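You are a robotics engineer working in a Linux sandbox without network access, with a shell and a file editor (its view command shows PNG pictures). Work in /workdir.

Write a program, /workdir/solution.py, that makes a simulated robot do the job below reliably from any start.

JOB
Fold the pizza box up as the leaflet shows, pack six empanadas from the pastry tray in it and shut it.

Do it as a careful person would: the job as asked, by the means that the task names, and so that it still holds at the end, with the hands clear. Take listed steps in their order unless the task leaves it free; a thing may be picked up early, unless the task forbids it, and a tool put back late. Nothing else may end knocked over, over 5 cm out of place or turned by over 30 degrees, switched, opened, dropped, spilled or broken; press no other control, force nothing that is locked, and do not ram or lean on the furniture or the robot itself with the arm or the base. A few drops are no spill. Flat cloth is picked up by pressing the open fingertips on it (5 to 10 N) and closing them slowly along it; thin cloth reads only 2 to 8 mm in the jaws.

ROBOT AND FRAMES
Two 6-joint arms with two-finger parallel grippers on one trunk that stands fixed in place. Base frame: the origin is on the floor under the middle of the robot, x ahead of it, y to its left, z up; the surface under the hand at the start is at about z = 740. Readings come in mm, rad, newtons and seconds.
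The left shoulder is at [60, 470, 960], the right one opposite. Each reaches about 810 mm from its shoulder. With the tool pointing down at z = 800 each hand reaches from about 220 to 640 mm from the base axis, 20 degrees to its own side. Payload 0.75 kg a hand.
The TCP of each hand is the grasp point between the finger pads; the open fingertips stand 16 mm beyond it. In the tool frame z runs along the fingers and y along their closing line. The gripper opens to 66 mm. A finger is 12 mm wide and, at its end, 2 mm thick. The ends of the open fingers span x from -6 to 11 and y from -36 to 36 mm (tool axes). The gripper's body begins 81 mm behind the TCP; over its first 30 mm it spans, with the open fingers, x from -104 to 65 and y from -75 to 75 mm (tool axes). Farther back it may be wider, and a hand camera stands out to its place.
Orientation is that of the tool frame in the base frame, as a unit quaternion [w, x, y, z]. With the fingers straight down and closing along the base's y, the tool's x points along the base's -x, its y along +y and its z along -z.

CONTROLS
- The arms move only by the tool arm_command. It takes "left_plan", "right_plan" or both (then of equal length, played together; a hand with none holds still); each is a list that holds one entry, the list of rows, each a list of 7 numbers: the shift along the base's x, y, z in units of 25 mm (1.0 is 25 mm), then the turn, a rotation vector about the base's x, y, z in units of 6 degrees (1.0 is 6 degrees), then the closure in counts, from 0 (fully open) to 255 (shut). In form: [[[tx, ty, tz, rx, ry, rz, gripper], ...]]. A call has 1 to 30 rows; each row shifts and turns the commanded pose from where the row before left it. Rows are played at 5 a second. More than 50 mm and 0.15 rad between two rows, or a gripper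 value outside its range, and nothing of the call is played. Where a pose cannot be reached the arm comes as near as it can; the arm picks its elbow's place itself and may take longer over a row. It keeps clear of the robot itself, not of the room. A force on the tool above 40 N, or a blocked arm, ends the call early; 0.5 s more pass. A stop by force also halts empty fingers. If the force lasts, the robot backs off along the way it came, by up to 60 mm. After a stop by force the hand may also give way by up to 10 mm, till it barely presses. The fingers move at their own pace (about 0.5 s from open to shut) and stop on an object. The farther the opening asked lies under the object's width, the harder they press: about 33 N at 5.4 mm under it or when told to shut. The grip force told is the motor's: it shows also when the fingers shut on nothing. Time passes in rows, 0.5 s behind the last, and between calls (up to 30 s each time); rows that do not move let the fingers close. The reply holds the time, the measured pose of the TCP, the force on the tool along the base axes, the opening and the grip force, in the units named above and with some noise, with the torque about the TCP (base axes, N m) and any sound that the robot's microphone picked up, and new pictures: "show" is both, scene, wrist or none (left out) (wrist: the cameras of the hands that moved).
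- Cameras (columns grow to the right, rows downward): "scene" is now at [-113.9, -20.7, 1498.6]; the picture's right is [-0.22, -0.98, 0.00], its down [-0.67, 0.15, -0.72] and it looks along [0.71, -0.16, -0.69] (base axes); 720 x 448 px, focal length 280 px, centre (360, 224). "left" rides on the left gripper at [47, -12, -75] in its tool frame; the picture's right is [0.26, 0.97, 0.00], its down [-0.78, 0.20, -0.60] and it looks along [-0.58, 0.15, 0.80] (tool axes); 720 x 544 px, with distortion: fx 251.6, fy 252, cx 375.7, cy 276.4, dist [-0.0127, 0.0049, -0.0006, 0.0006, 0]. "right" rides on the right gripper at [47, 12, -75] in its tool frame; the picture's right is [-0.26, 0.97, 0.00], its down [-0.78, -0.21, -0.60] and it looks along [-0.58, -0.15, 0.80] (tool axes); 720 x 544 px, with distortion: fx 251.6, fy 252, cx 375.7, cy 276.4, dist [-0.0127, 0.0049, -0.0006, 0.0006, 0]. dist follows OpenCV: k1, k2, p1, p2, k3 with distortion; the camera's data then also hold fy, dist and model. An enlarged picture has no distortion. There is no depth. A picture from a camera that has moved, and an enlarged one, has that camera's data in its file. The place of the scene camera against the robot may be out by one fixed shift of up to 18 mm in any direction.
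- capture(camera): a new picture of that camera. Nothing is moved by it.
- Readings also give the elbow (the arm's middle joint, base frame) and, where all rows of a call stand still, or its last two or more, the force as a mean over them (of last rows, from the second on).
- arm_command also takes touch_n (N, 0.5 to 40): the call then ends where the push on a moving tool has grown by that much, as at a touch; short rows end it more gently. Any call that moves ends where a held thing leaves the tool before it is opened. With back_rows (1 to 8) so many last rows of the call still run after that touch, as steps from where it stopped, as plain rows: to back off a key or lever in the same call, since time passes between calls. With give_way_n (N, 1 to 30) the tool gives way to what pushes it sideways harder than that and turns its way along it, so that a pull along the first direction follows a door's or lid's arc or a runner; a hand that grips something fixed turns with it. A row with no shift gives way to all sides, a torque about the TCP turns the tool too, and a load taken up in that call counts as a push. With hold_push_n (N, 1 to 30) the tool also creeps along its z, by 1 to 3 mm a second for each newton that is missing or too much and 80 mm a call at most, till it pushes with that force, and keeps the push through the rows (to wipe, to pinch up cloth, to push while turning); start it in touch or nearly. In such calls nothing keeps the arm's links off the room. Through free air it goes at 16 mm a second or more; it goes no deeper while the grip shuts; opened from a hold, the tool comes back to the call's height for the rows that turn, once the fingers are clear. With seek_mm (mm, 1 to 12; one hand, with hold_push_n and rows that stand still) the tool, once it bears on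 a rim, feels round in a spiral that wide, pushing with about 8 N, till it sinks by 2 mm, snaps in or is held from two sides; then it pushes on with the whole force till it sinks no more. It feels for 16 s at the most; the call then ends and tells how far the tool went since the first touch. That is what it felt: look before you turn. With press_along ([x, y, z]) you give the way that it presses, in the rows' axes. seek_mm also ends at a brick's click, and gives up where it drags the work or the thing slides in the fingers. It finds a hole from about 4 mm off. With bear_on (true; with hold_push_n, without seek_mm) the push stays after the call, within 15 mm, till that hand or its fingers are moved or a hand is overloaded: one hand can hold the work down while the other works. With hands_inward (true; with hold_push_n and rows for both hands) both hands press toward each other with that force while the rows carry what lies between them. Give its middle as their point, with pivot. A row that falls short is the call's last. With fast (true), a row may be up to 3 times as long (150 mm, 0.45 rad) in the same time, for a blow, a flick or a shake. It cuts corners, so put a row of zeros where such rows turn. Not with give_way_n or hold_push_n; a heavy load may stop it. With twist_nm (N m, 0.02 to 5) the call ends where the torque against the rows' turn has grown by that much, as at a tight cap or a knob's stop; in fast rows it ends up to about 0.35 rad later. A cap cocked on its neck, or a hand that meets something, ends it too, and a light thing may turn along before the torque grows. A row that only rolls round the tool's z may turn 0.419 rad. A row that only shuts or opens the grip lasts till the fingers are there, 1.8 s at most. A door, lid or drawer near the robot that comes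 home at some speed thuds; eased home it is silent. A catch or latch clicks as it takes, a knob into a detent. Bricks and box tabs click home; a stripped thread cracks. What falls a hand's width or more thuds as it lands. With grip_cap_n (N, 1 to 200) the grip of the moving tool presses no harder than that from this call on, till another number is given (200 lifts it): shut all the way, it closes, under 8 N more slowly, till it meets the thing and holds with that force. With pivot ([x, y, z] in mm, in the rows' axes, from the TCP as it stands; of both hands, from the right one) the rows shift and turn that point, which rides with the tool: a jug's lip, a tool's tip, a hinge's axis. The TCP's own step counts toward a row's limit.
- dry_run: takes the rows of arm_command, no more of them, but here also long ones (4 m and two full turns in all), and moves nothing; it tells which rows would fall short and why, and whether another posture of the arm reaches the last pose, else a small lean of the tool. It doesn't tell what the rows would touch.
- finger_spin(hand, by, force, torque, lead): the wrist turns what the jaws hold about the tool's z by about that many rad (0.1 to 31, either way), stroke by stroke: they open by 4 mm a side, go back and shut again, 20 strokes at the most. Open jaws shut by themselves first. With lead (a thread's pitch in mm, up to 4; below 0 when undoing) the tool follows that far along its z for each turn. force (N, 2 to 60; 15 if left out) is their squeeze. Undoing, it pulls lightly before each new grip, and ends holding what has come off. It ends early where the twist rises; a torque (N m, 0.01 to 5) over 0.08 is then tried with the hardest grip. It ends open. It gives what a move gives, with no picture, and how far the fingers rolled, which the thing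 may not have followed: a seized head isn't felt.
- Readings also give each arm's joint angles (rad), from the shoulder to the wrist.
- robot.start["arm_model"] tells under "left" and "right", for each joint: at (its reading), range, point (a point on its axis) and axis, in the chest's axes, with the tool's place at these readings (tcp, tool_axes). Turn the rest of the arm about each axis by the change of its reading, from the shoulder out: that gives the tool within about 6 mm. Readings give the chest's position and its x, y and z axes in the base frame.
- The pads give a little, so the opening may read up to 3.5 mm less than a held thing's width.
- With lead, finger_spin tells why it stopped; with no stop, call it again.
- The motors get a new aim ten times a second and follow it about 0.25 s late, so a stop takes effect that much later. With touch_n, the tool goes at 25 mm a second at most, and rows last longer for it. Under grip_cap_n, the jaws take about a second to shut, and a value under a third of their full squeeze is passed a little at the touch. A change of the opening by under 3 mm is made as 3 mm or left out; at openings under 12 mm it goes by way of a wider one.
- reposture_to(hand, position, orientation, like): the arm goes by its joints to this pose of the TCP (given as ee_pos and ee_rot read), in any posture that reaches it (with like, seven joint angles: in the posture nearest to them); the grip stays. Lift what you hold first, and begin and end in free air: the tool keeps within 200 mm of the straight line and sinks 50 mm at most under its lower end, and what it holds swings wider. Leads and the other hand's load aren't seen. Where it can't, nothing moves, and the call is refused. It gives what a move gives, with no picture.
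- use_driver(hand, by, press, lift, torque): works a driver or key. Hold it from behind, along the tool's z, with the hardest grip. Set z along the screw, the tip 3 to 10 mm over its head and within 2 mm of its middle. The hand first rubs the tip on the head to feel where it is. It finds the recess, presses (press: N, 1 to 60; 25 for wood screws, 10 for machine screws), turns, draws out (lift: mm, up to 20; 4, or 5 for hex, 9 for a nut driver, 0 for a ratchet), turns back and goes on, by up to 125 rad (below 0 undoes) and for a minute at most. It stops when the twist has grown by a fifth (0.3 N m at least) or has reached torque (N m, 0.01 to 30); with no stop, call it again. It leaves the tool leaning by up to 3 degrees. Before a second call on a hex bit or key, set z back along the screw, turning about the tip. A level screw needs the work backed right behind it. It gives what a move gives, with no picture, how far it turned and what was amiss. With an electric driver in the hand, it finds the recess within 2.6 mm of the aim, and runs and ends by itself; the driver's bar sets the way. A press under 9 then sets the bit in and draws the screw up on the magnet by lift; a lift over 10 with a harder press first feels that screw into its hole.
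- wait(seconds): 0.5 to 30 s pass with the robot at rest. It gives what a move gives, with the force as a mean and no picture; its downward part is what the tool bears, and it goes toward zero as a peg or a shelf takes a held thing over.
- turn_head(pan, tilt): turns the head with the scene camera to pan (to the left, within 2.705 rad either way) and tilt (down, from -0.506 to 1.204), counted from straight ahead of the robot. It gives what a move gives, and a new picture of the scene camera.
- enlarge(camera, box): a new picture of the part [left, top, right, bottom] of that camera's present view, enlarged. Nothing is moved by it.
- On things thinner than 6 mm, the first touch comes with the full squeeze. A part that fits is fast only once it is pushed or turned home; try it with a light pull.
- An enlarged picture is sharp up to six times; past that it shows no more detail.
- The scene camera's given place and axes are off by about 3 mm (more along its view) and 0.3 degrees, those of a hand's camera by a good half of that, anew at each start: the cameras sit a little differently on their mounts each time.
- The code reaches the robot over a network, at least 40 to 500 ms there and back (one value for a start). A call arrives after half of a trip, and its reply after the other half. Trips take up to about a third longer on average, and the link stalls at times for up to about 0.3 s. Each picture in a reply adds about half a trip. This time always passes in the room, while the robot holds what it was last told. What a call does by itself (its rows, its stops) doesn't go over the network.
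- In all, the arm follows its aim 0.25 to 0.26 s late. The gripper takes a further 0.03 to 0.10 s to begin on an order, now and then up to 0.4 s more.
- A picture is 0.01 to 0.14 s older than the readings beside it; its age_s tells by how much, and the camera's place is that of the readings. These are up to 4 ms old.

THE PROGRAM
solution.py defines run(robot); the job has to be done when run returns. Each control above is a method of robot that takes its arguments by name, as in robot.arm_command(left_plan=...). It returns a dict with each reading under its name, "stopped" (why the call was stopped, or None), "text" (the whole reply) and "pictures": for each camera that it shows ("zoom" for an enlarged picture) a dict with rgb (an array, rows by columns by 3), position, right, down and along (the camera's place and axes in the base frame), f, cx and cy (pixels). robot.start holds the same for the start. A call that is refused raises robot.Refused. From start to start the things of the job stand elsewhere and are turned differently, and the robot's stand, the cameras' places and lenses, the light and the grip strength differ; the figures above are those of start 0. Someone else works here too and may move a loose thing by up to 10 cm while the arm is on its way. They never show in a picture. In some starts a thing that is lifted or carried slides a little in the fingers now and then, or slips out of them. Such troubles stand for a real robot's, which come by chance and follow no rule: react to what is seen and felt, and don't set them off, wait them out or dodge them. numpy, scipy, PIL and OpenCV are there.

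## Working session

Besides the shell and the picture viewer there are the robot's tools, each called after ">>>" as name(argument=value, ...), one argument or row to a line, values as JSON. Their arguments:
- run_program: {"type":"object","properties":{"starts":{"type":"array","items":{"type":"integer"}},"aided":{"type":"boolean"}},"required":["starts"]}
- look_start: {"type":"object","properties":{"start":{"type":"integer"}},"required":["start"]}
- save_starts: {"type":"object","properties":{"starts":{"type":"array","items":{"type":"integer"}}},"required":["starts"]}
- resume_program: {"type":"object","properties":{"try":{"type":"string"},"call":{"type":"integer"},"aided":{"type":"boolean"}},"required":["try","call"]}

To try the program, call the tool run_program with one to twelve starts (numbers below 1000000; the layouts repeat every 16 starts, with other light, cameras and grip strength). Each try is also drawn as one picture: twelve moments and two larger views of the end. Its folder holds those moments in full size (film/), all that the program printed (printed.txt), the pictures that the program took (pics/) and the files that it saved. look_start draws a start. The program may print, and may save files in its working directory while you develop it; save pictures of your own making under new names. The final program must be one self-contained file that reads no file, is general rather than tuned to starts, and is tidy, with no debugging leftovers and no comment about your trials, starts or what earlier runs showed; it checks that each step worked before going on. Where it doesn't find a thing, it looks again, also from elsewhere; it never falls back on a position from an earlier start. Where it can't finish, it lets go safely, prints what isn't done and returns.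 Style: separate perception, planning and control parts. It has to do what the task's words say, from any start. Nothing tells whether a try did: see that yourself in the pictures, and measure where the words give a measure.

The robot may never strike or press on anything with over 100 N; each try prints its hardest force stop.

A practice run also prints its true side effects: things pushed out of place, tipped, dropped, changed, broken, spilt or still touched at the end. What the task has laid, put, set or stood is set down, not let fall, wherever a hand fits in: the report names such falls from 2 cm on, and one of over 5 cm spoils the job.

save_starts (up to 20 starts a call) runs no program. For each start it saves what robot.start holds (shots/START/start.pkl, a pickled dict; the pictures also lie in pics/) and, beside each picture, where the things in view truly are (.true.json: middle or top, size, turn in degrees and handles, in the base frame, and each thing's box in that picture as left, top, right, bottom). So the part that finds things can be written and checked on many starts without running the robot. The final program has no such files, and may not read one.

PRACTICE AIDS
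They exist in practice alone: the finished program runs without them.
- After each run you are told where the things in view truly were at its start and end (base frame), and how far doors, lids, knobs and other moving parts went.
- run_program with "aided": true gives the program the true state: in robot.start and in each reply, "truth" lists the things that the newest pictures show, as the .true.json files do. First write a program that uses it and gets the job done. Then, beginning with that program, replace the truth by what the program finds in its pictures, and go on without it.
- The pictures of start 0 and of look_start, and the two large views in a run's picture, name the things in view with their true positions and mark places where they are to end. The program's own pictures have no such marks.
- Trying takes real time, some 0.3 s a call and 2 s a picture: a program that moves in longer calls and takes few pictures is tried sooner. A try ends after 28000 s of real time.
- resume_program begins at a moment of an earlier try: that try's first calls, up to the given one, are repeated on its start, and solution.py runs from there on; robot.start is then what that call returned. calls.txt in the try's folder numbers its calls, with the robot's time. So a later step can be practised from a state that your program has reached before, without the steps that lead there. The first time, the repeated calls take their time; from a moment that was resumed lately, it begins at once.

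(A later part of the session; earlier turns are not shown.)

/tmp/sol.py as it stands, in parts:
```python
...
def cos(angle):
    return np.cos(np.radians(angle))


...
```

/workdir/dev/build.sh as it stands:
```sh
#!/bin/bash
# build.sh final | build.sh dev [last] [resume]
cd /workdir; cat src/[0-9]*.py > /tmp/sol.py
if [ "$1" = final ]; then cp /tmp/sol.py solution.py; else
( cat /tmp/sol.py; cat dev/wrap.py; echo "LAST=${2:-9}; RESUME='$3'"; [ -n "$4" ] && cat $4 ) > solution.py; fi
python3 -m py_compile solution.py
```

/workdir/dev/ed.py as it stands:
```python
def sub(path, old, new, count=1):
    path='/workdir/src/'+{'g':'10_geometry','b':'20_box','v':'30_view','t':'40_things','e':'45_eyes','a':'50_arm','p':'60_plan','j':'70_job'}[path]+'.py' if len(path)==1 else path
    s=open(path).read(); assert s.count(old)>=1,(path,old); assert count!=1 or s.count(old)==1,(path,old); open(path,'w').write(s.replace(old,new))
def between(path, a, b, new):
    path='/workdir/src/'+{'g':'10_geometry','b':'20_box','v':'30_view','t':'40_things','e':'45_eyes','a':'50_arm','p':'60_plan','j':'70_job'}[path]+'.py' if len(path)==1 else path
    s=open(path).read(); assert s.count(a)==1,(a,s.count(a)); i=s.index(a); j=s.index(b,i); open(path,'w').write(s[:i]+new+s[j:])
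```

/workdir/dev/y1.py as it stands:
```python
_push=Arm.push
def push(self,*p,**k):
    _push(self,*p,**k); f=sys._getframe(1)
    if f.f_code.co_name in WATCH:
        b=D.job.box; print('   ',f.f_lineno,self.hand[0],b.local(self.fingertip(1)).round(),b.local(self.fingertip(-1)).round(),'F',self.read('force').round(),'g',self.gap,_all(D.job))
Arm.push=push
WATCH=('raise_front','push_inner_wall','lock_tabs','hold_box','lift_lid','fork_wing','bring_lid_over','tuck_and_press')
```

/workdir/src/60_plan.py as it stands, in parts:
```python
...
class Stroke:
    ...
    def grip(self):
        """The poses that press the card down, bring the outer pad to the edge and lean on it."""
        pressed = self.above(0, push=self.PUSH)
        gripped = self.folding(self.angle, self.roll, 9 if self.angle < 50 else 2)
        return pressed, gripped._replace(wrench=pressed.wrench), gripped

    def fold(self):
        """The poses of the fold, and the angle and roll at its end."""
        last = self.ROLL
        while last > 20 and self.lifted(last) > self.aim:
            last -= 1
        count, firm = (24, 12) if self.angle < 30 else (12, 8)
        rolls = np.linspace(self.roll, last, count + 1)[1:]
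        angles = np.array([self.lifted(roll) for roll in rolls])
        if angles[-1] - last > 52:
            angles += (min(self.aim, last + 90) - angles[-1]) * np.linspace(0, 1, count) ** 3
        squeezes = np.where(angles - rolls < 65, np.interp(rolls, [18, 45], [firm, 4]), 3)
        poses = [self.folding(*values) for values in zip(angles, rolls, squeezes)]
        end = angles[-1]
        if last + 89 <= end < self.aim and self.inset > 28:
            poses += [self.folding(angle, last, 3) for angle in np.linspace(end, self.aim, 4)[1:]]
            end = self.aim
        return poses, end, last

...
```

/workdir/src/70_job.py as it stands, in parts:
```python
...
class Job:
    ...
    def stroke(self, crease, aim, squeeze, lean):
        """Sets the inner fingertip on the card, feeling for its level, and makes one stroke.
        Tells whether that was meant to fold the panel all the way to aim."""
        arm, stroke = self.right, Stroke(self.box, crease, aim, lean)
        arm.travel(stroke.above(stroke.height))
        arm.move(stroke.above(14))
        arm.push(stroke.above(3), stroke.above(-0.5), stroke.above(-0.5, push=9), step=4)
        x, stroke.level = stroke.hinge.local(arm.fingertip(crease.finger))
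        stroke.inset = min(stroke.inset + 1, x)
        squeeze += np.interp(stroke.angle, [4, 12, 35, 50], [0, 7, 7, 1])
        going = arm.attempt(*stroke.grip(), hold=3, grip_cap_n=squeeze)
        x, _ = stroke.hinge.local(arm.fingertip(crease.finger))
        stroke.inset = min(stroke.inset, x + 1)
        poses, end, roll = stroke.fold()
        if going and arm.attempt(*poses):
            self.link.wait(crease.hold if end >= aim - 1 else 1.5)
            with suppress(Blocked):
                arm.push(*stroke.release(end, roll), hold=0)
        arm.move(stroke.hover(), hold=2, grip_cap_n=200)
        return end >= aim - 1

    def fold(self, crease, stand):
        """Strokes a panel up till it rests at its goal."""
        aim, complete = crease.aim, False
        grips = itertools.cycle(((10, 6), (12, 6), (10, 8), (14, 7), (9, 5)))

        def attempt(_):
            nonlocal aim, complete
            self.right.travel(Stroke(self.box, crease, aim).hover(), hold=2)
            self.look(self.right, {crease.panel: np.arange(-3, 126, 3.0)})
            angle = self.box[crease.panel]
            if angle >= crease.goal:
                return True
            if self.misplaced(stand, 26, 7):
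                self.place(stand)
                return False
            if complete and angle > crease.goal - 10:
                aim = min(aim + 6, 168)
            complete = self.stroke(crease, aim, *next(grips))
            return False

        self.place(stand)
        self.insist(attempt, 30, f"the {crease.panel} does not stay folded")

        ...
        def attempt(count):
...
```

```bash
cd /workdir; grep -v "look.*   $" runs/072_start5/out.txt | cut -c1-120
```

```text
== x
  placed wall top in 18
  look#21 397,-316,-1 e[ 7.8  6.2 -0.2] s0.81 w0.78 [0.1 1.  1.9]  
T N10 lean6 P21 a0 x 8.5 7.2
  r1 wt2 iw2 fw-0.1 g61/50 n8 xi7.2 zi5.7 box0.2 F-11,20
  r5 wt5 iw5 fw-0.1 g60/50 n10 xi7.1 zi5.7 box0.2 F-11,21
  r9 wt8 iw7 fw-0.1 g60/49 n9 xi7.2 zi6.0 box0.2 F-10,22
  r13 wt10 iw10 fw-0.0 g60/49 n9 xi7.2 zi6.3 box0.2 F-12,20
  r17 wt12 iw12 fw-0.1 g60/49 n8 xi7.2 zi6.6 box0.2 F-11,23
  r21 wt15 iw14 fw-0.0 g59/49 n10 xi7.4 zi6.6 box0.2 F-8,21
  r25 wt19 iw14 fw-0.0 g59/50 n8 xi7.4 zi6.9 box0.2 F-10,21
  r29 wt23 iw14 fw-0.0 g57/51 n8 xi6.1 zi7.0 box1.3 F-8,19
  r33 wt26 iw13 fw-0.0 g53/52 n5 xi2.4 zi7.3 box4.3 F-7,15
  r37 wt29 iw13 fw-0.0 g53/53 n4 xi2.2 zi7.4 box4.5 F-2,21
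  r41 wt33 iw13 fw-0.1 g52/53 n3 xi2.0 zi7.6 box4.5 F-1,23
  r45 wt37 iw13 fw-0.1 g52/54 n2 xi1.5 zi7.2 box5.0 F-1,22
  look#41 397,-321,-1 e[ 7.8  6.  -0.3] s0.82 w0.79 [0.5 0.3 1.1] wt=12/13 
T N17 lean6 P21 a12 x 9.3 8.2
  r1 wt15 iw1 fw-0.0 g59/49 n15 xi7.8 zi5.8 box1.8 F-11,17
  r5 wt18 iw3 fw-0.0 g55/49 n14 xi4.9 zi6.2 box3.3 F-9,16
  r9 wt21 iw4 fw-0.0 g52/49 n12 xi1.4 zi6.0 box6.3 F-11,16
  r13 wt24 iw6 fw-0.1 g52/48 n12 xi1.8 zi6.4 box6.5 F-10,18
  r17 wt26 iw7 fw-0.0 g52/48 n10 xi1.9 zi6.6 box6.5 F-10,17
  r21 wt29 iw9 fw-0.0 g52/48 n9 xi1.3 zi6.9 box7.8 F-8,16
  r25 wt32 iw10 fw-0.1 g51/49 n8 xi1.5 zi6.9 box7.8 F-8,18
  r29 wt35 iw12 fw-0.0 g51/49 n7 xi1.7 zi7.0 box7.8 F-10,17
  r33 wt14 iw-1 fw-0.0 g51/50 n0 xi1.2 zi7.3 box10.0 F-4,13
  look#58 395,-331,-1 e[ 7.8  6.  -0.4] s0.82 w0.78 [0.7 0.2 1.3] wt=14/14 
T N11 lean6 P21 a14 x 10.1 7.2
  r1 wt17 iw1 fw-0.1 g58/48 n9 xi7.2 zi6.2 box0.0 F-10,21
  r5 wt20 iw3 fw-0.1 g58/48 n9 xi7.2 zi6.2 box0.0 F-10,20
  r9 wt23 iw4 fw-0.1 g57/47 n9 xi7.3 zi6.5 box0.2 F-11,20
  r13 wt27 iw6 fw-0.1 g57/47 n9 xi7.5 zi6.6 box0.5 F-12,19
  r17 wt30 iw8 fw-0.0 g56/46 n9 xi7.2 zi7.1 box1.0 F-10,19
  r21 wt33 iw10 fw-0.1 g56/47 n9 xi7.2 zi6.9 box1.0 F-11,20
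  r25 wt36 iw11 fw-0.0 g54/48 n9 xi6.1 zi7.3 box1.5 F-11,19
  r29 wt38 iw12 fw-0.0 g52/48 n8 xi3.6 zi7.9 box3.0 F-10,20
  r33 wt40 iw12 fw-0.0 g50/49 n5 xi0.9 zi7.5 box5.8 F-6,14
  r37 wt44 iw12 fw-0.1 g49/49 n5 xi0.9 zi7.5 box5.8 F-1,22
  r41 wt48 iw12 fw-0.0 g49/50 n3 xi1.0 zi7.9 box5.8 F-2,19
  r45 wt52 iw12 fw-0.1 g49/50 n3 xi1.1 zi7.9 box5.8 F-2,20
  look#78 394,-336,-0 e[ 7.6  6.1 -0.1] s0.81 w0.76 [ 0.6 -0.   0.8] wt=23/23 
T N26 lean7 P26 a23 x 12.1 12.2
  r3 wt27 iw2 fw-0.1 g54/49 n14 xi8.3 zi6.0 box2.0 F-11,21
  r7 wt30 iw3 fw-0.1 g53/49 n12 xi7.3 zi6.4 box3.0 F-11,23
  r10 wt33 iw4 fw-0.1 g52/48 n9 xi7.3 zi6.5 box3.3 F-11,20
  r14 wt36 iw5 fw-0.1 g50/47 n8 xi5.3 zi6.6 box4.3 F-11,22
  r18 wt40 iw6 fw-0.1 g50/47 n7 xi5.4 zi6.9 box4.3 F-11,21
  r22 wt43 iw8 fw-0.1 g49/47 n5 xi5.2 zi7.0 box4.5 F-11,20
  r25 wt46 iw9 fw-0.1 g49/47 n5 xi5.1 zi7.0 box5.3 F-10,20
  r29 wt49 iw10 fw-0.1 g48/48 n3 xi5.2 zi7.4 box5.3 F-7,22
  r33 wt24 iw1 fw-0.1 g46/48 n0 xi5.3 zi7.3 box5.8 F-5,18
  look#95 392,-343,0 e[ 7.7  6.1 -0.3] s0.79 w0.77 [ 0.5 -0.   1. ] wt=25/24 
CK3 call 96 t 904 real 211 fbe=84 ffe=81 fs=82 iw=1 nbe=82 nfe=82 ns=81 wt=24 [ 384.3 -348.6    0.7]
DONE ([], [[450.0, 42.0]])
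END real 212 cpu 10
```

```bash
cd /workdir; python3 - <<'EOF'
import sys; sys.path.insert(0,'dev')
from ed import *
sub('j','''        squeeze += np.interp(stroke.angle, [4, 12, 35, 50], [0, 7, 7, 1])
        going = arm.attempt(*stroke.grip(), hold=3, grip_cap_n=squeeze)''','''        going = arm.attempt(*stroke.grip(), hold=3, grip_cap_n=squeeze if stroke.angle < 30 else 12)''')
sub('j','((10, 6), (12, 6), (10, 8), (14, 7), (9, 5))','((10, 6), (11, 6), (10, 7), (12, 7), (9, 6))')
sub('p','''        count, firm = (24, 12) if self.angle < 30 else (12, 8)
''','''        count = 24 if self.angle < 30 else 12
''')
sub('p','''        squeezes = np.where(angles - rolls < 65, np.interp(rolls, [18, 45], [firm, 4]), 3)
''','''        reserve = (3 + min(self.inset, 20) * cos(rolls)) * np.interp(angles - rolls, [40, 65], [1, 0])
''')
sub('p','zip(angles, rolls, squeezes)','zip(angles, rolls, 3 + reserve)')
EOF
sed -i "s/^WATCH=.*/WATCH=('lift_lid','fork_wing','bring_lid_over','tuck_and_press')/" dev/y1.py
bash dev/build.sh dev 6 /workdir/runs/070_start5/ck2.pkl dev/y1.py
```

```text
(no output)
```

>>> resume_program(
  try="070_start5",
  call=347,
  aided=true,
)

```text
start 5: the program ran to its end; ended at 1244 s after 208 calls; force stops 0; side effects: none; picture: runs/073_start5/film.png
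truly, at the start (base frame, mm): pizza box middle [397.0, -354.0, 741.0], turned 180.0 degrees; empanada middle [448.0, -16.0, 758.0], turned -89.0 degrees; pizza box inside top [397.0, -356.0, 743.0], turned 180.0 degrees; empanada middle [531.0, -18.0, 758.0], turned -96.0 degrees; empanada middle [368.0, 103.0, 758.0], turned -88.0 degrees; empanada middle [365.0, -13.0, 758.0], turned -95.0 degrees; empanada middle [534.0, 98.0, 758.0], turned -90.0 degrees; empanada middle [451.0, 100.0, 758.0], turned -94.0 degrees; pizza box front wall middle [397.0, -218.0, 741.0], turned to -0.0 degrees (shut 90.0, open 0.0); pizza box wall top middle [397.0, -190.0, 741.0], turned to -0.0 degrees (shut 90.0, open 0.0); pizza box inner wall middle [397.0, -163.0, 741.0], turned to 0.0 degrees (shut 90.0, open 0.0); pizza box right front ear middle [246.0, -216.0, 741.0], turned to 0.0 degrees (shut 90.0, open 0.0); pizza box right side middle [245.0, -354.0, 741.0], turned to 0.0 degrees (shut 90.0, open 0.0); pizza box left front ear middle [548.0, -217.0, 741.0], turned to 0.0 degrees (shut 90.0, open 0.0); pizza box left side middle [548.0, -354.0, 741.0], turned to 0.0 degrees (shut 90.0, open 0.0); pastry tray middle [450.0, 42.0, 746.0], turned -92.0 degrees
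truly, at the end (base frame, mm): pizza box middle [394.0, -261.0, 742.0], turned 180.0 degrees; empanada middle [448.0, -16.0, 758.0], turned -89.0 degrees; pizza box inside top [394.0, -262.0, 743.0], turned 180.0 degrees; empanada middle [531.0, -18.0, 758.0], turned -96.0 degrees; empanada middle [368.0, 103.0, 758.0], turned -88.0 degrees; empanada middle [365.0, -13.0, 758.0], turned -95.0 degrees; empanada middle [534.0, 98.0, 758.0], turned -90.0 degrees; empanada middle [451.0, 100.0, 758.0], turned -94.0 degrees; pizza box right front ear middle [295.0, -146.0, 768.0], turned to 79.0 degrees (shut 90.0, open 0.0); pizza box left side middle [524.0, -261.0, 766.0], turned to 82.3 degrees (shut 90.0, open 0.0); pizza box left back ear middle [496.0, -373.0, 769.0], turned to 83.0 degrees (shut 90.0, open 0.0); pizza box right side middle [266.0, -260.0, 766.0], turned to 86.8 degrees (shut 90.0, open 0.0); pizza box inner wall middle [395.0, -88.0, 774.0], turned to 7.3 degrees (shut 90.0, open 0.0); pizza box front wall middle [394.0, -124.0, 743.0], turned to 4.2 degrees (shut 90.0, open 0.0); pizza box wall top middle [394.0, -98.0, 748.0], turned to 57.9 degrees (shut 90.0, open 0.0); pizza box back wall middle [393.0, -397.0, 742.0], turned to -0.1 degrees (shut 90.0, open 0.0)
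truly, parts that move: pizza box front wall turns from 90 (shut) to 0 (open) degrees: -0 at the start, -0.1 to 5.6 on the way, 4.2 at the end; pizza box wall top turns from 90 (shut) to 0 (open) degrees: -0 at the start, -0 to 78.5 on the way, 57.9 at the end; pizza box inner wall turns from 90 (shut) to 0 (open) degrees: 0 at the start, 0 to 19.7 on the way, 7.3 at the end; pizza box right front ear turns from 90 (shut) to 0 (open) degrees: 0 at the start, 0 to 82.7 on the way, 79 at the end; pizza box right side turns from 90 (shut) to 0 (open) degrees: 0 at the start, 0 to 92.1 on the way, 86.8 at the end; pizza box left front ear turns from 90 (shut) to 0 (open) degrees: 0 at the start, 0 to 81.6 on the way, 81.6 at the end; pizza box left side turns from 90 (shut) to 0 (open) degrees: 0 at the start, 0 to 82.3 on the way, 82.3 at the end; pizza box left back ear turns from 90 (shut) to 0 (open) degrees: 83.6 at the start, 83 to 83.6 on the way, 83 at the end
```

```bash
cd /workdir; python3 dev/sm.py 073 3 5 | sed -E 's/ (fbe|nbe|fs|ns)=[-0-9]+ / /g' | cut -c1-900; sed -n '/== folding the flap/,$p' runs/073_start5/out.txt | grep -v "look.*   $" | sed -E 's/ (fbe|nbe|fs|ns|ffe|nfe|iw|wt)=[-0-9]+//g; s/\.( |\])/\1/g; s/ +/ /g' | cut -c1-130 | head -60
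```

```text
##### 073_start5
P12 wt=0/-0 > wt=15/12 > wt=27/22 > wt=37/30 >> wt=50/43 P6 L6 L6 L6 CK3 call 94 t 954 real 210 ffe=81 iw=7 nfe=82 wt=43 [ 396.3 -260.3 0.7] | 
raised ffe=82 iw=7 nfe=70 wt=54 [ 396.8 -260.8 0.5] | fw=-1/-0 wt=90/54 iw=90/7 WRONG#113 fw=3/4 wt=60/52 iw=-1/7 WRONG#121 P7 raised ffe=82 iw=6 nfe=79 wt=55 [ 397.2 -270.4 0.1] | fw=-1/0 wt=89/55 iw=90/6 WRONG#147 fw=4/4 wt=62/55 iw=-0/6 raised ffe=82 iw=7 nfe=78 wt=58 [ 395.4 -264.6 0.2] | fw=-0/-0 wt=47/58 iw=16/7 WRONG#175 fw=5/4 wt=60/56 iw=-2/7 WRONG#183 raised ffe=82 iw=7 nfe=80 wt=62 [ 393.6 -260.4 -0.2] | fw=1/0 wt=47/62 iw=20/7 WRONG#203 FAILED Failure('the front wall does not stay up') ['fold_front:1541', 'insist:1869', 'insist:1370'] ffe=82 iw=7 nfe=80 wt=62 [ 393.6 -260.4 -0.2] | END real 485 cpu 36 | 
```

```bash
cd /workdir; ls; wc -l src/*.py; cat src/50_arm.py
```

```text
__pycache__
dev
pics
runs
shots
solution.py
src
start0
v
   75 src/10_geometry.py
  128 src/20_box.py
  238 src/30_view.py
   75 src/40_things.py
   65 src/45_eyes.py
  320 src/50_arm.py
  340 src/60_plan.py
  558 src/70_job.py
 1799 total
# =============================================================================
# Arm control
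# =============================================================================

SIDES = {"left": -1, "right": 1}
OPEN, TIP = 66.0, 16.0
LINKS = np.array([[0, 0, 0], [0, 0, 0], [59.55, 0, 300], [0, 0, 300], [0, 0, 0], [0, 0, 199.7]])
ROLLS = (True, False, False, True, False, True)
LOWEST = np.array([-3.01, -1.77, 0.08, -3.01, 0.0, -3.01])
HIGHEST = np.array([3.01, 1.18, 3.06, 3.01, 2.15, 3.01])
FRICTION = np.radians([0.17, 0.3, 0.42, 0.16, 0.2, 0.2])     # by which the joints trail
LOADED_FRICTION = np.radians([0, 0.75, 0, 0, 0, 0])
SAG = np.radians([0, 1.15, 0.35, 0.35, 0.25, 0])
STIFFNESS = np.array([180.0, 205, 230, 70, 120, 30])          # N m / rad

Pose = namedtuple("Pose", "point axes gap wrench", defaults=(np.zeros(6),))
Shot = namedtuple("Shot", "view joints place axes")     # with the camera's place on the hand


def tip_pose(tip, axes, gap, force=(0, 0, 0), finger=0, asked=None):
    """The pose that has a fingertip (finger +1 or -1; 0: between them) push at a point."""
    lever = axes @ [0, finger * gap / 2, TIP]
    return Pose(tip - lever, axes, gap if asked is None else asked,
                np.r_[force, np.cross(lever, force) / 1000])


def shifted(pose, shift, gap=None):
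    return Pose(pose.point + shift, pose.axes, pose.gap if gap is None else gap)


def shoulder(hand):
    return np.array([60.0, -470.0 * SIDES[hand], 960.0])


def forward(hand, joints):
    """TCP, tool axes, Jacobian and the share of the arm's weight that each joint bears."""
    point, axes, places, spins = shoulder(hand), np.eye(3), [], []
    for angle, link, roll in zip(np.degrees(joints), LINKS, ROLLS):
        point = point + axes @ link
        places.append(point)
        spins.append(SIDES[hand] * axes[:, 2] if roll else axes[:, 1])
        axes = axes @ (rz(SIDES[hand] * angle) if roll else ry(angle))
    places, spins = np.array(places), np.array(spins)
    weight = np.zeros(6)
    for centre, count, mass in (((places[1] + places[2]) / 2, 2, 0.8),
                                ((places[2] + places[3]) / 2, 3, 0.6),
                                (places[3], 3, 0.4), (places[3] + 100 * axes[:, 2], 6, 0.8)):
        lever = centre - places[:count]
        weight[:count] += mass * (spins[:count, 1] * lever[:, 0] - spins[:count, 0] * lever[:, 1])
    jacobian = np.vstack([np.cross(spins, point - places).T, spins.T])
    return point, axes, jacobian, weight / [1, 700, 450, 60, 60, 30]


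def inverse(hand, point, axes):
    """The joint angles that bring the TCP to a pose with elbow up and wrist bent down, or None."""
    wrist = point - LINKS[5, 2] * axes[:, 2] - shoulder(hand)
    upper, lower, offset = norm(LINKS[2]), LINKS[3, 2], np.arctan2(LINKS[2, 0], LINKS[2, 2])
    cosine = (wrist @ wrist - upper ** 2 - lower ** 2) / (2 * upper * lower)
    if abs(cosine) > 1:
        return None
    bend, heading = np.arccos(cosine), np.arctan2(wrist[1], wrist[0])
    pitch = (np.arctan2(norm(wrist[:2]), wrist[2])
             - np.arctan2(lower * np.sin(bend), upper + lower * np.cos(bend)))
    rest = (rz(np.degrees(heading)) @ ry(np.degrees(pitch + bend))).T @ axes
    side = SIDES[hand]
    joints = np.array([side * heading, pitch - offset, bend + offset,
                       side * np.arctan2(rest[1, 2], rest[0, 2]),
                       np.arccos(np.clip(rest[2, 2], -1, 1)),
                       side * np.arctan2(rest[2, 1], -rest[2, 0])])
    return joints if (joints > LOWEST).all() and (joints < HIGHEST).all() else None


class Calibration:
    """What a hand's readings are out by, as learnt from the places that its camera saw from."""

    SPREAD = np.r_[np.radians([1, 1, 1, 3, 3, 3]),              # zero points of the joints
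                   np.radians([0.1, 0.3, 1, 0.3, 0.3, 0.1]),    # their give under the arm's weight
                   12, 12, 4,                                   # place of the shoulder
                   1.5, 1.5, 2.5]                               # place of the camera on the hand

    def __init__(self, hand):
        self.hand, self.samples = hand, []
        self.values, self.nearby = np.zeros(len(self.SPREAD)), np.zeros(3)

    @property
    def base(self):
        return self.values[12:15]

    @property
    def mount(self):
        return self.values[15:]

    def offsets(self, weight):
        return self.values[:6] + self.values[6:12] * weight

    def true(self, joints):
        point, axes, _, _ = forward(self.hand, joints + self.offsets(forward(self.hand, joints)[3]))
        return point + self.base + self.nearby, axes

    def solve(self, pose):
        """The readings at which the hand truly has a pose, or None."""
        joints = inverse(self.hand, pose.point - self.base - self.nearby, pose.axes)
        return None if joints is None else joints - self.offsets(forward(self.hand, joints)[3])

    def camera(self, shot):
        """A hand's picture, with its camera where it truly was as far as is known."""
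        point, axes = self.true(shot.joints)
        view = copy.copy(shot.view)
        view.position, view.axes = point + axes @ (self.mount + shot.place), axes @ shot.axes
        return view

    def learn(self, sightings):
        """Takes in pairs of a hand's picture and the view that it turned out to be."""
        for shot, seen in sightings:
            axes = seen.axes @ shot.axes.T
            self.samples.append((shot.joints, forward(self.hand, shot.joints)[3],
                                 seen.position - axes @ shot.place, axes))
        scale, miss = np.array([1, 1, 1, 200, 200, 200]) / 0.7, np.zeros(6)
        for width in (60, 25, 10, 6, 4):
            normal, right = np.diag(self.SPREAD ** -2), -self.values / self.SPREAD ** 2
            for joints, weight, point, axes in self.samples[:7] + self.samples[7:][-25:]:
                tcp, tool, jacobian, _ = forward(self.hand, joints + self.offsets(weight))
                miss = np.r_[point - tcp - self.base - tool @ self.mount, rotvec(axes @ tool.T)]
                slope = scale[:, None] * np.c_[jacobian, jacobian * weight, np.eye(6, 3),
                                               np.eye(6, 3) @ tool]
                trust = 1 / (1 + (norm(scale * miss) / width) ** 2)
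                normal += trust * slope.T @ slope
                right += trust * slope.T @ (scale * miss)
            self.values = self.values + np.linalg.solve(normal, right)
        self.nearby = 0.7 * np.clip(miss[:3], -3, 3) * (len(sightings) == 1)

    def shift(self, shift):
        self.values[12:15] += shift
        self.samples = [(q, weight, point + shift, axes) for q, weight, point, axes in self.samples]


class Link:
    """The robot, with its newest readings and the number of clicks that it has heard."""

    def __init__(self, robot):
        self.robot, self.readings, self.clicks = robot, robot.start, 0

    def call(self, name, **arguments):
        reply = getattr(self.robot, name)(**arguments)
        if "right_ee_pos" in reply:
            self.readings = reply
        self.clicks += sum(line.count("click") for line in reply["text"].splitlines()
                           if "heard" in line)
        return reply

    def wait(self, seconds):
        self.call("wait", seconds=seconds)


class Arm:
    """Moves a soft arm to true poses, allowing for its sag, its friction and the push asked for."""

    def __init__(self, link, hand):
        self.link, self.hand, self.model = link, hand, Calibration(hand)
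        self.heading = np.zeros(6)
        self.restart(OPEN)
        self.command = forward(hand, self.joints - SAG * forward(hand, self.joints)[3])[:2]

    def restart(self, gap):
        """Takes up from the measured pose, as the robot does after a stop."""
        self.command, self.joints = self.read_pose(), self.read_joints()
        self.goal = Pose(*self.model.true(self.joints), gap)
        self.bias, self.load = (np.zeros(3), np.eye(3)), np.zeros(6)

    def read(self, name):
        return np.array(self.link.readings[f"{self.hand}_{name}"], float)

    def read_pose(self):
        return self.read("ee_pos"), Rotation.from_quat(np.roll(self.read("ee_rot"), -1)).as_matrix()

    def read_joints(self):
        joints = np.delete(self.read("joint angles"), 2)
        point, _, jacobian, _ = forward(self.hand, joints)
        slope = jacobian[:3]
        return joints + np.linalg.solve(slope.T @ slope + 1e4 * np.eye(6),
                                        slope.T @ (self.read("ee_pos") - point))

    @property
    def gap(self):
        return float(self.read("finger_gap"))

    @property
    def pose(self):
        return Pose(*self.model.true(self.read_joints()), self.gap)

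    def fingertip(self, finger=0):
        point, axes, gap, _ = self.pose
        return point + axes @ [0, finger * gap / 2, TIP]

    def shoot(self):
        view = View(self.link.call("capture", camera=self.hand)["pictures"][self.hand])
        point, axes = self.read_pose()
        return Shot(view, self.read_joints(), (view.position - point) @ axes, axes.T @ view.axes)

    def view(self):
        return self.model.camera(self.shoot())

    def learn(self, sightings):
        self.model.learn(sightings)
        self.goal = Pose(*self.model.true(self.joints), *self.goal[2:])

    def solve(self, pose):
        joints = self.model.solve(pose)
        if joints is None:
            raise Blocked(f"the {self.hand} hand cannot reach {pose.point.round()}")
        return joints

    def rows(self, joints, gap, wrench):
        """Rows that take the command on to where the joints come to rest at these readings."""
        _, _, jacobian, weight = forward(self.hand, joints)
        load = jacobian.T @ (wrench / [1000, 1000, 1000, 1, 1, 1]) / STIFFNESS
        change = joints + load - self.joints - self.load
        self.heading = np.clip(self.heading + change / np.radians(0.08), -1, 1)
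        self.joints, self.load = joints, load
        lag = FRICTION + LOADED_FRICTION * abs(weight - load * STIFFNESS / 7.3)
        point, axes, _, _ = forward(self.hand, joints + lag * self.heading - SAG * weight + load)
        point, axes = point - self.bias[0], axes @ self.bias[1].T
        shift, turn = point - self.command[0], np.degrees(rotvec(axes @ self.command[1].T))
        self.command = point, axes
        count = int(max(norm(shift) / 48, norm(turn) / 8.4)) + 1
        closure = np.clip(255 * (1 - gap / OPEN), 0, 255)
        return [np.r_[shift / 25 / count, turn / 6 / count, closure].round(5).tolist()] * count

    def play(self, steps, hold, options):
        """Plays (joints, pose) steps. Gives how many were made and why it stopped, if it did."""
        rows, made = [], []
        for i, (joints, pose) in enumerate(steps):
            rows += self.rows(joints, pose.gap, pose.wrench)
            made += [i] * (len(rows) - len(made))
            self.goal = pose
        rows += [[0.0] * 6 + rows[-1][6:]] * hold
        made += [len(steps) - 1] * hold
        for first in range(0, len(rows), 30):
            reply = self.link.call("arm_command", **options,
                                   **{f"{self.hand}_plan": [rows[first:first + 30]]})
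            stop = reply["stopped"] or "".join(re.findall("out of reach.*", reply["text"]))
            if stop:
                row = re.search(r"row (\d+)", stop)
                index = made[min(first + int(row[1]) - 1 if row else first, len(made) - 1)]
                self.restart(steps[index][1].gap)
                return index, stop
        return len(steps), None

    def line(self, poses, step, turn):
        """Steps along straight lines through the poses."""
        steps, start = [], self.goal
        for pose in poses:
            shift, spin = pose.point - start.point, rotvec(pose.axes @ start.axes.T)
            wrench = pose.wrench - start.wrench
            count = max(1, norm(shift) / step, np.degrees(norm(spin)) / turn, norm(wrench[:3]) / 8)
            for t in np.linspace(0, 1, int(np.ceil(count)) + 1)[1:]:
                between = Pose(start.point + t * shift, rotation(t * spin) @ start.axes,
                               start.gap + t * (pose.gap - start.gap), start.wrench + t * wrench)
                steps.append((self.solve(between), between))
            start = pose
        return steps

    def attempt(self, *poses, step=25, turn=6, hold=1, **options):
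        """Goes through the poses until anything stops the hand. Tells whether it came through."""
        return self.play(self.line(poses, step, turn), hold, options)[1] is None

    def follow(self, steps, hold, options):
        """Plays steps, going on where a thing has left the grip or a pose is just out of reach."""
        for _ in range(5):
            made, stop = self.play(steps, hold, options)
            if stop is None:
                return
            if "out of reach" in stop and norm(steps[made][1].point - self.goal.point) < 12:
                made += 1
            elif "held thing" not in stop:
                break
            steps = steps[made:]
            if not steps:
                return
        raise Blocked(f"the {self.hand} hand was stopped")

    def push(self, *poses, step=25, turn=6, hold=1, **options):
        """Goes through the poses in touch with the work, whether or not it stays in the grip."""
        self.follow(self.line(poses, step, turn), hold, options)

    def move(self, *poses, **options):
        """Goes through the poses in free air, and notes what the arm then is off by."""
        self.push(*poses, **options)
        self.note_bias()

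    def note_bias(self):
        point, axes, _, _ = forward(self.hand, self.read_joints())
        wanted_point, wanted_axes, _, _ = forward(self.hand, self.joints)
        self.nudge(wanted_point - point, wanted_axes.T @ axes)

    def nudge(self, shift, turn=np.eye(3)):
        self.bias = (self.bias[0] - shift, turn @ self.bias[1])

    def travel(self, pose, hold=1):
        """Goes to a pose by the joints, through free air, and no lower than the way's ends."""
        start, end = self.joints, self.solve(pose)
        floor = min(self.goal.point[2], pose.point[2])
        count = int(max(abs(end - start) @ [18, 18, 14, 3, 5, 0], abs(end - start).sum() * 5,
                        abs(end - start).max() * 8)) + 1
        steps = []
        for t in np.linspace(0, 1, count + 1)[1:]:
            joints = start + t * (end - start)
            slope = forward(self.hand, joints)[2][:3, :3]
            lack = max(0, floor - self.model.true(joints)[0][2])
            joints[:3] += np.linalg.solve(slope.T @ slope + 900 * np.eye(3), slope[2] * lack)
            steps.append((joints, Pose(*self.model.true(joints), pose.gap)))
        self.follow(steps, hold, {})
        self.note_bias()

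    def rise(self, height, gap=None):
        """Goes straight up till the TCP is at least this high over the table."""
        lift = max(0, TABLE + height - self.goal.point[2])
        self.move(shifted(self.goal, lift * UP, gap), grip_cap_n=200)
```

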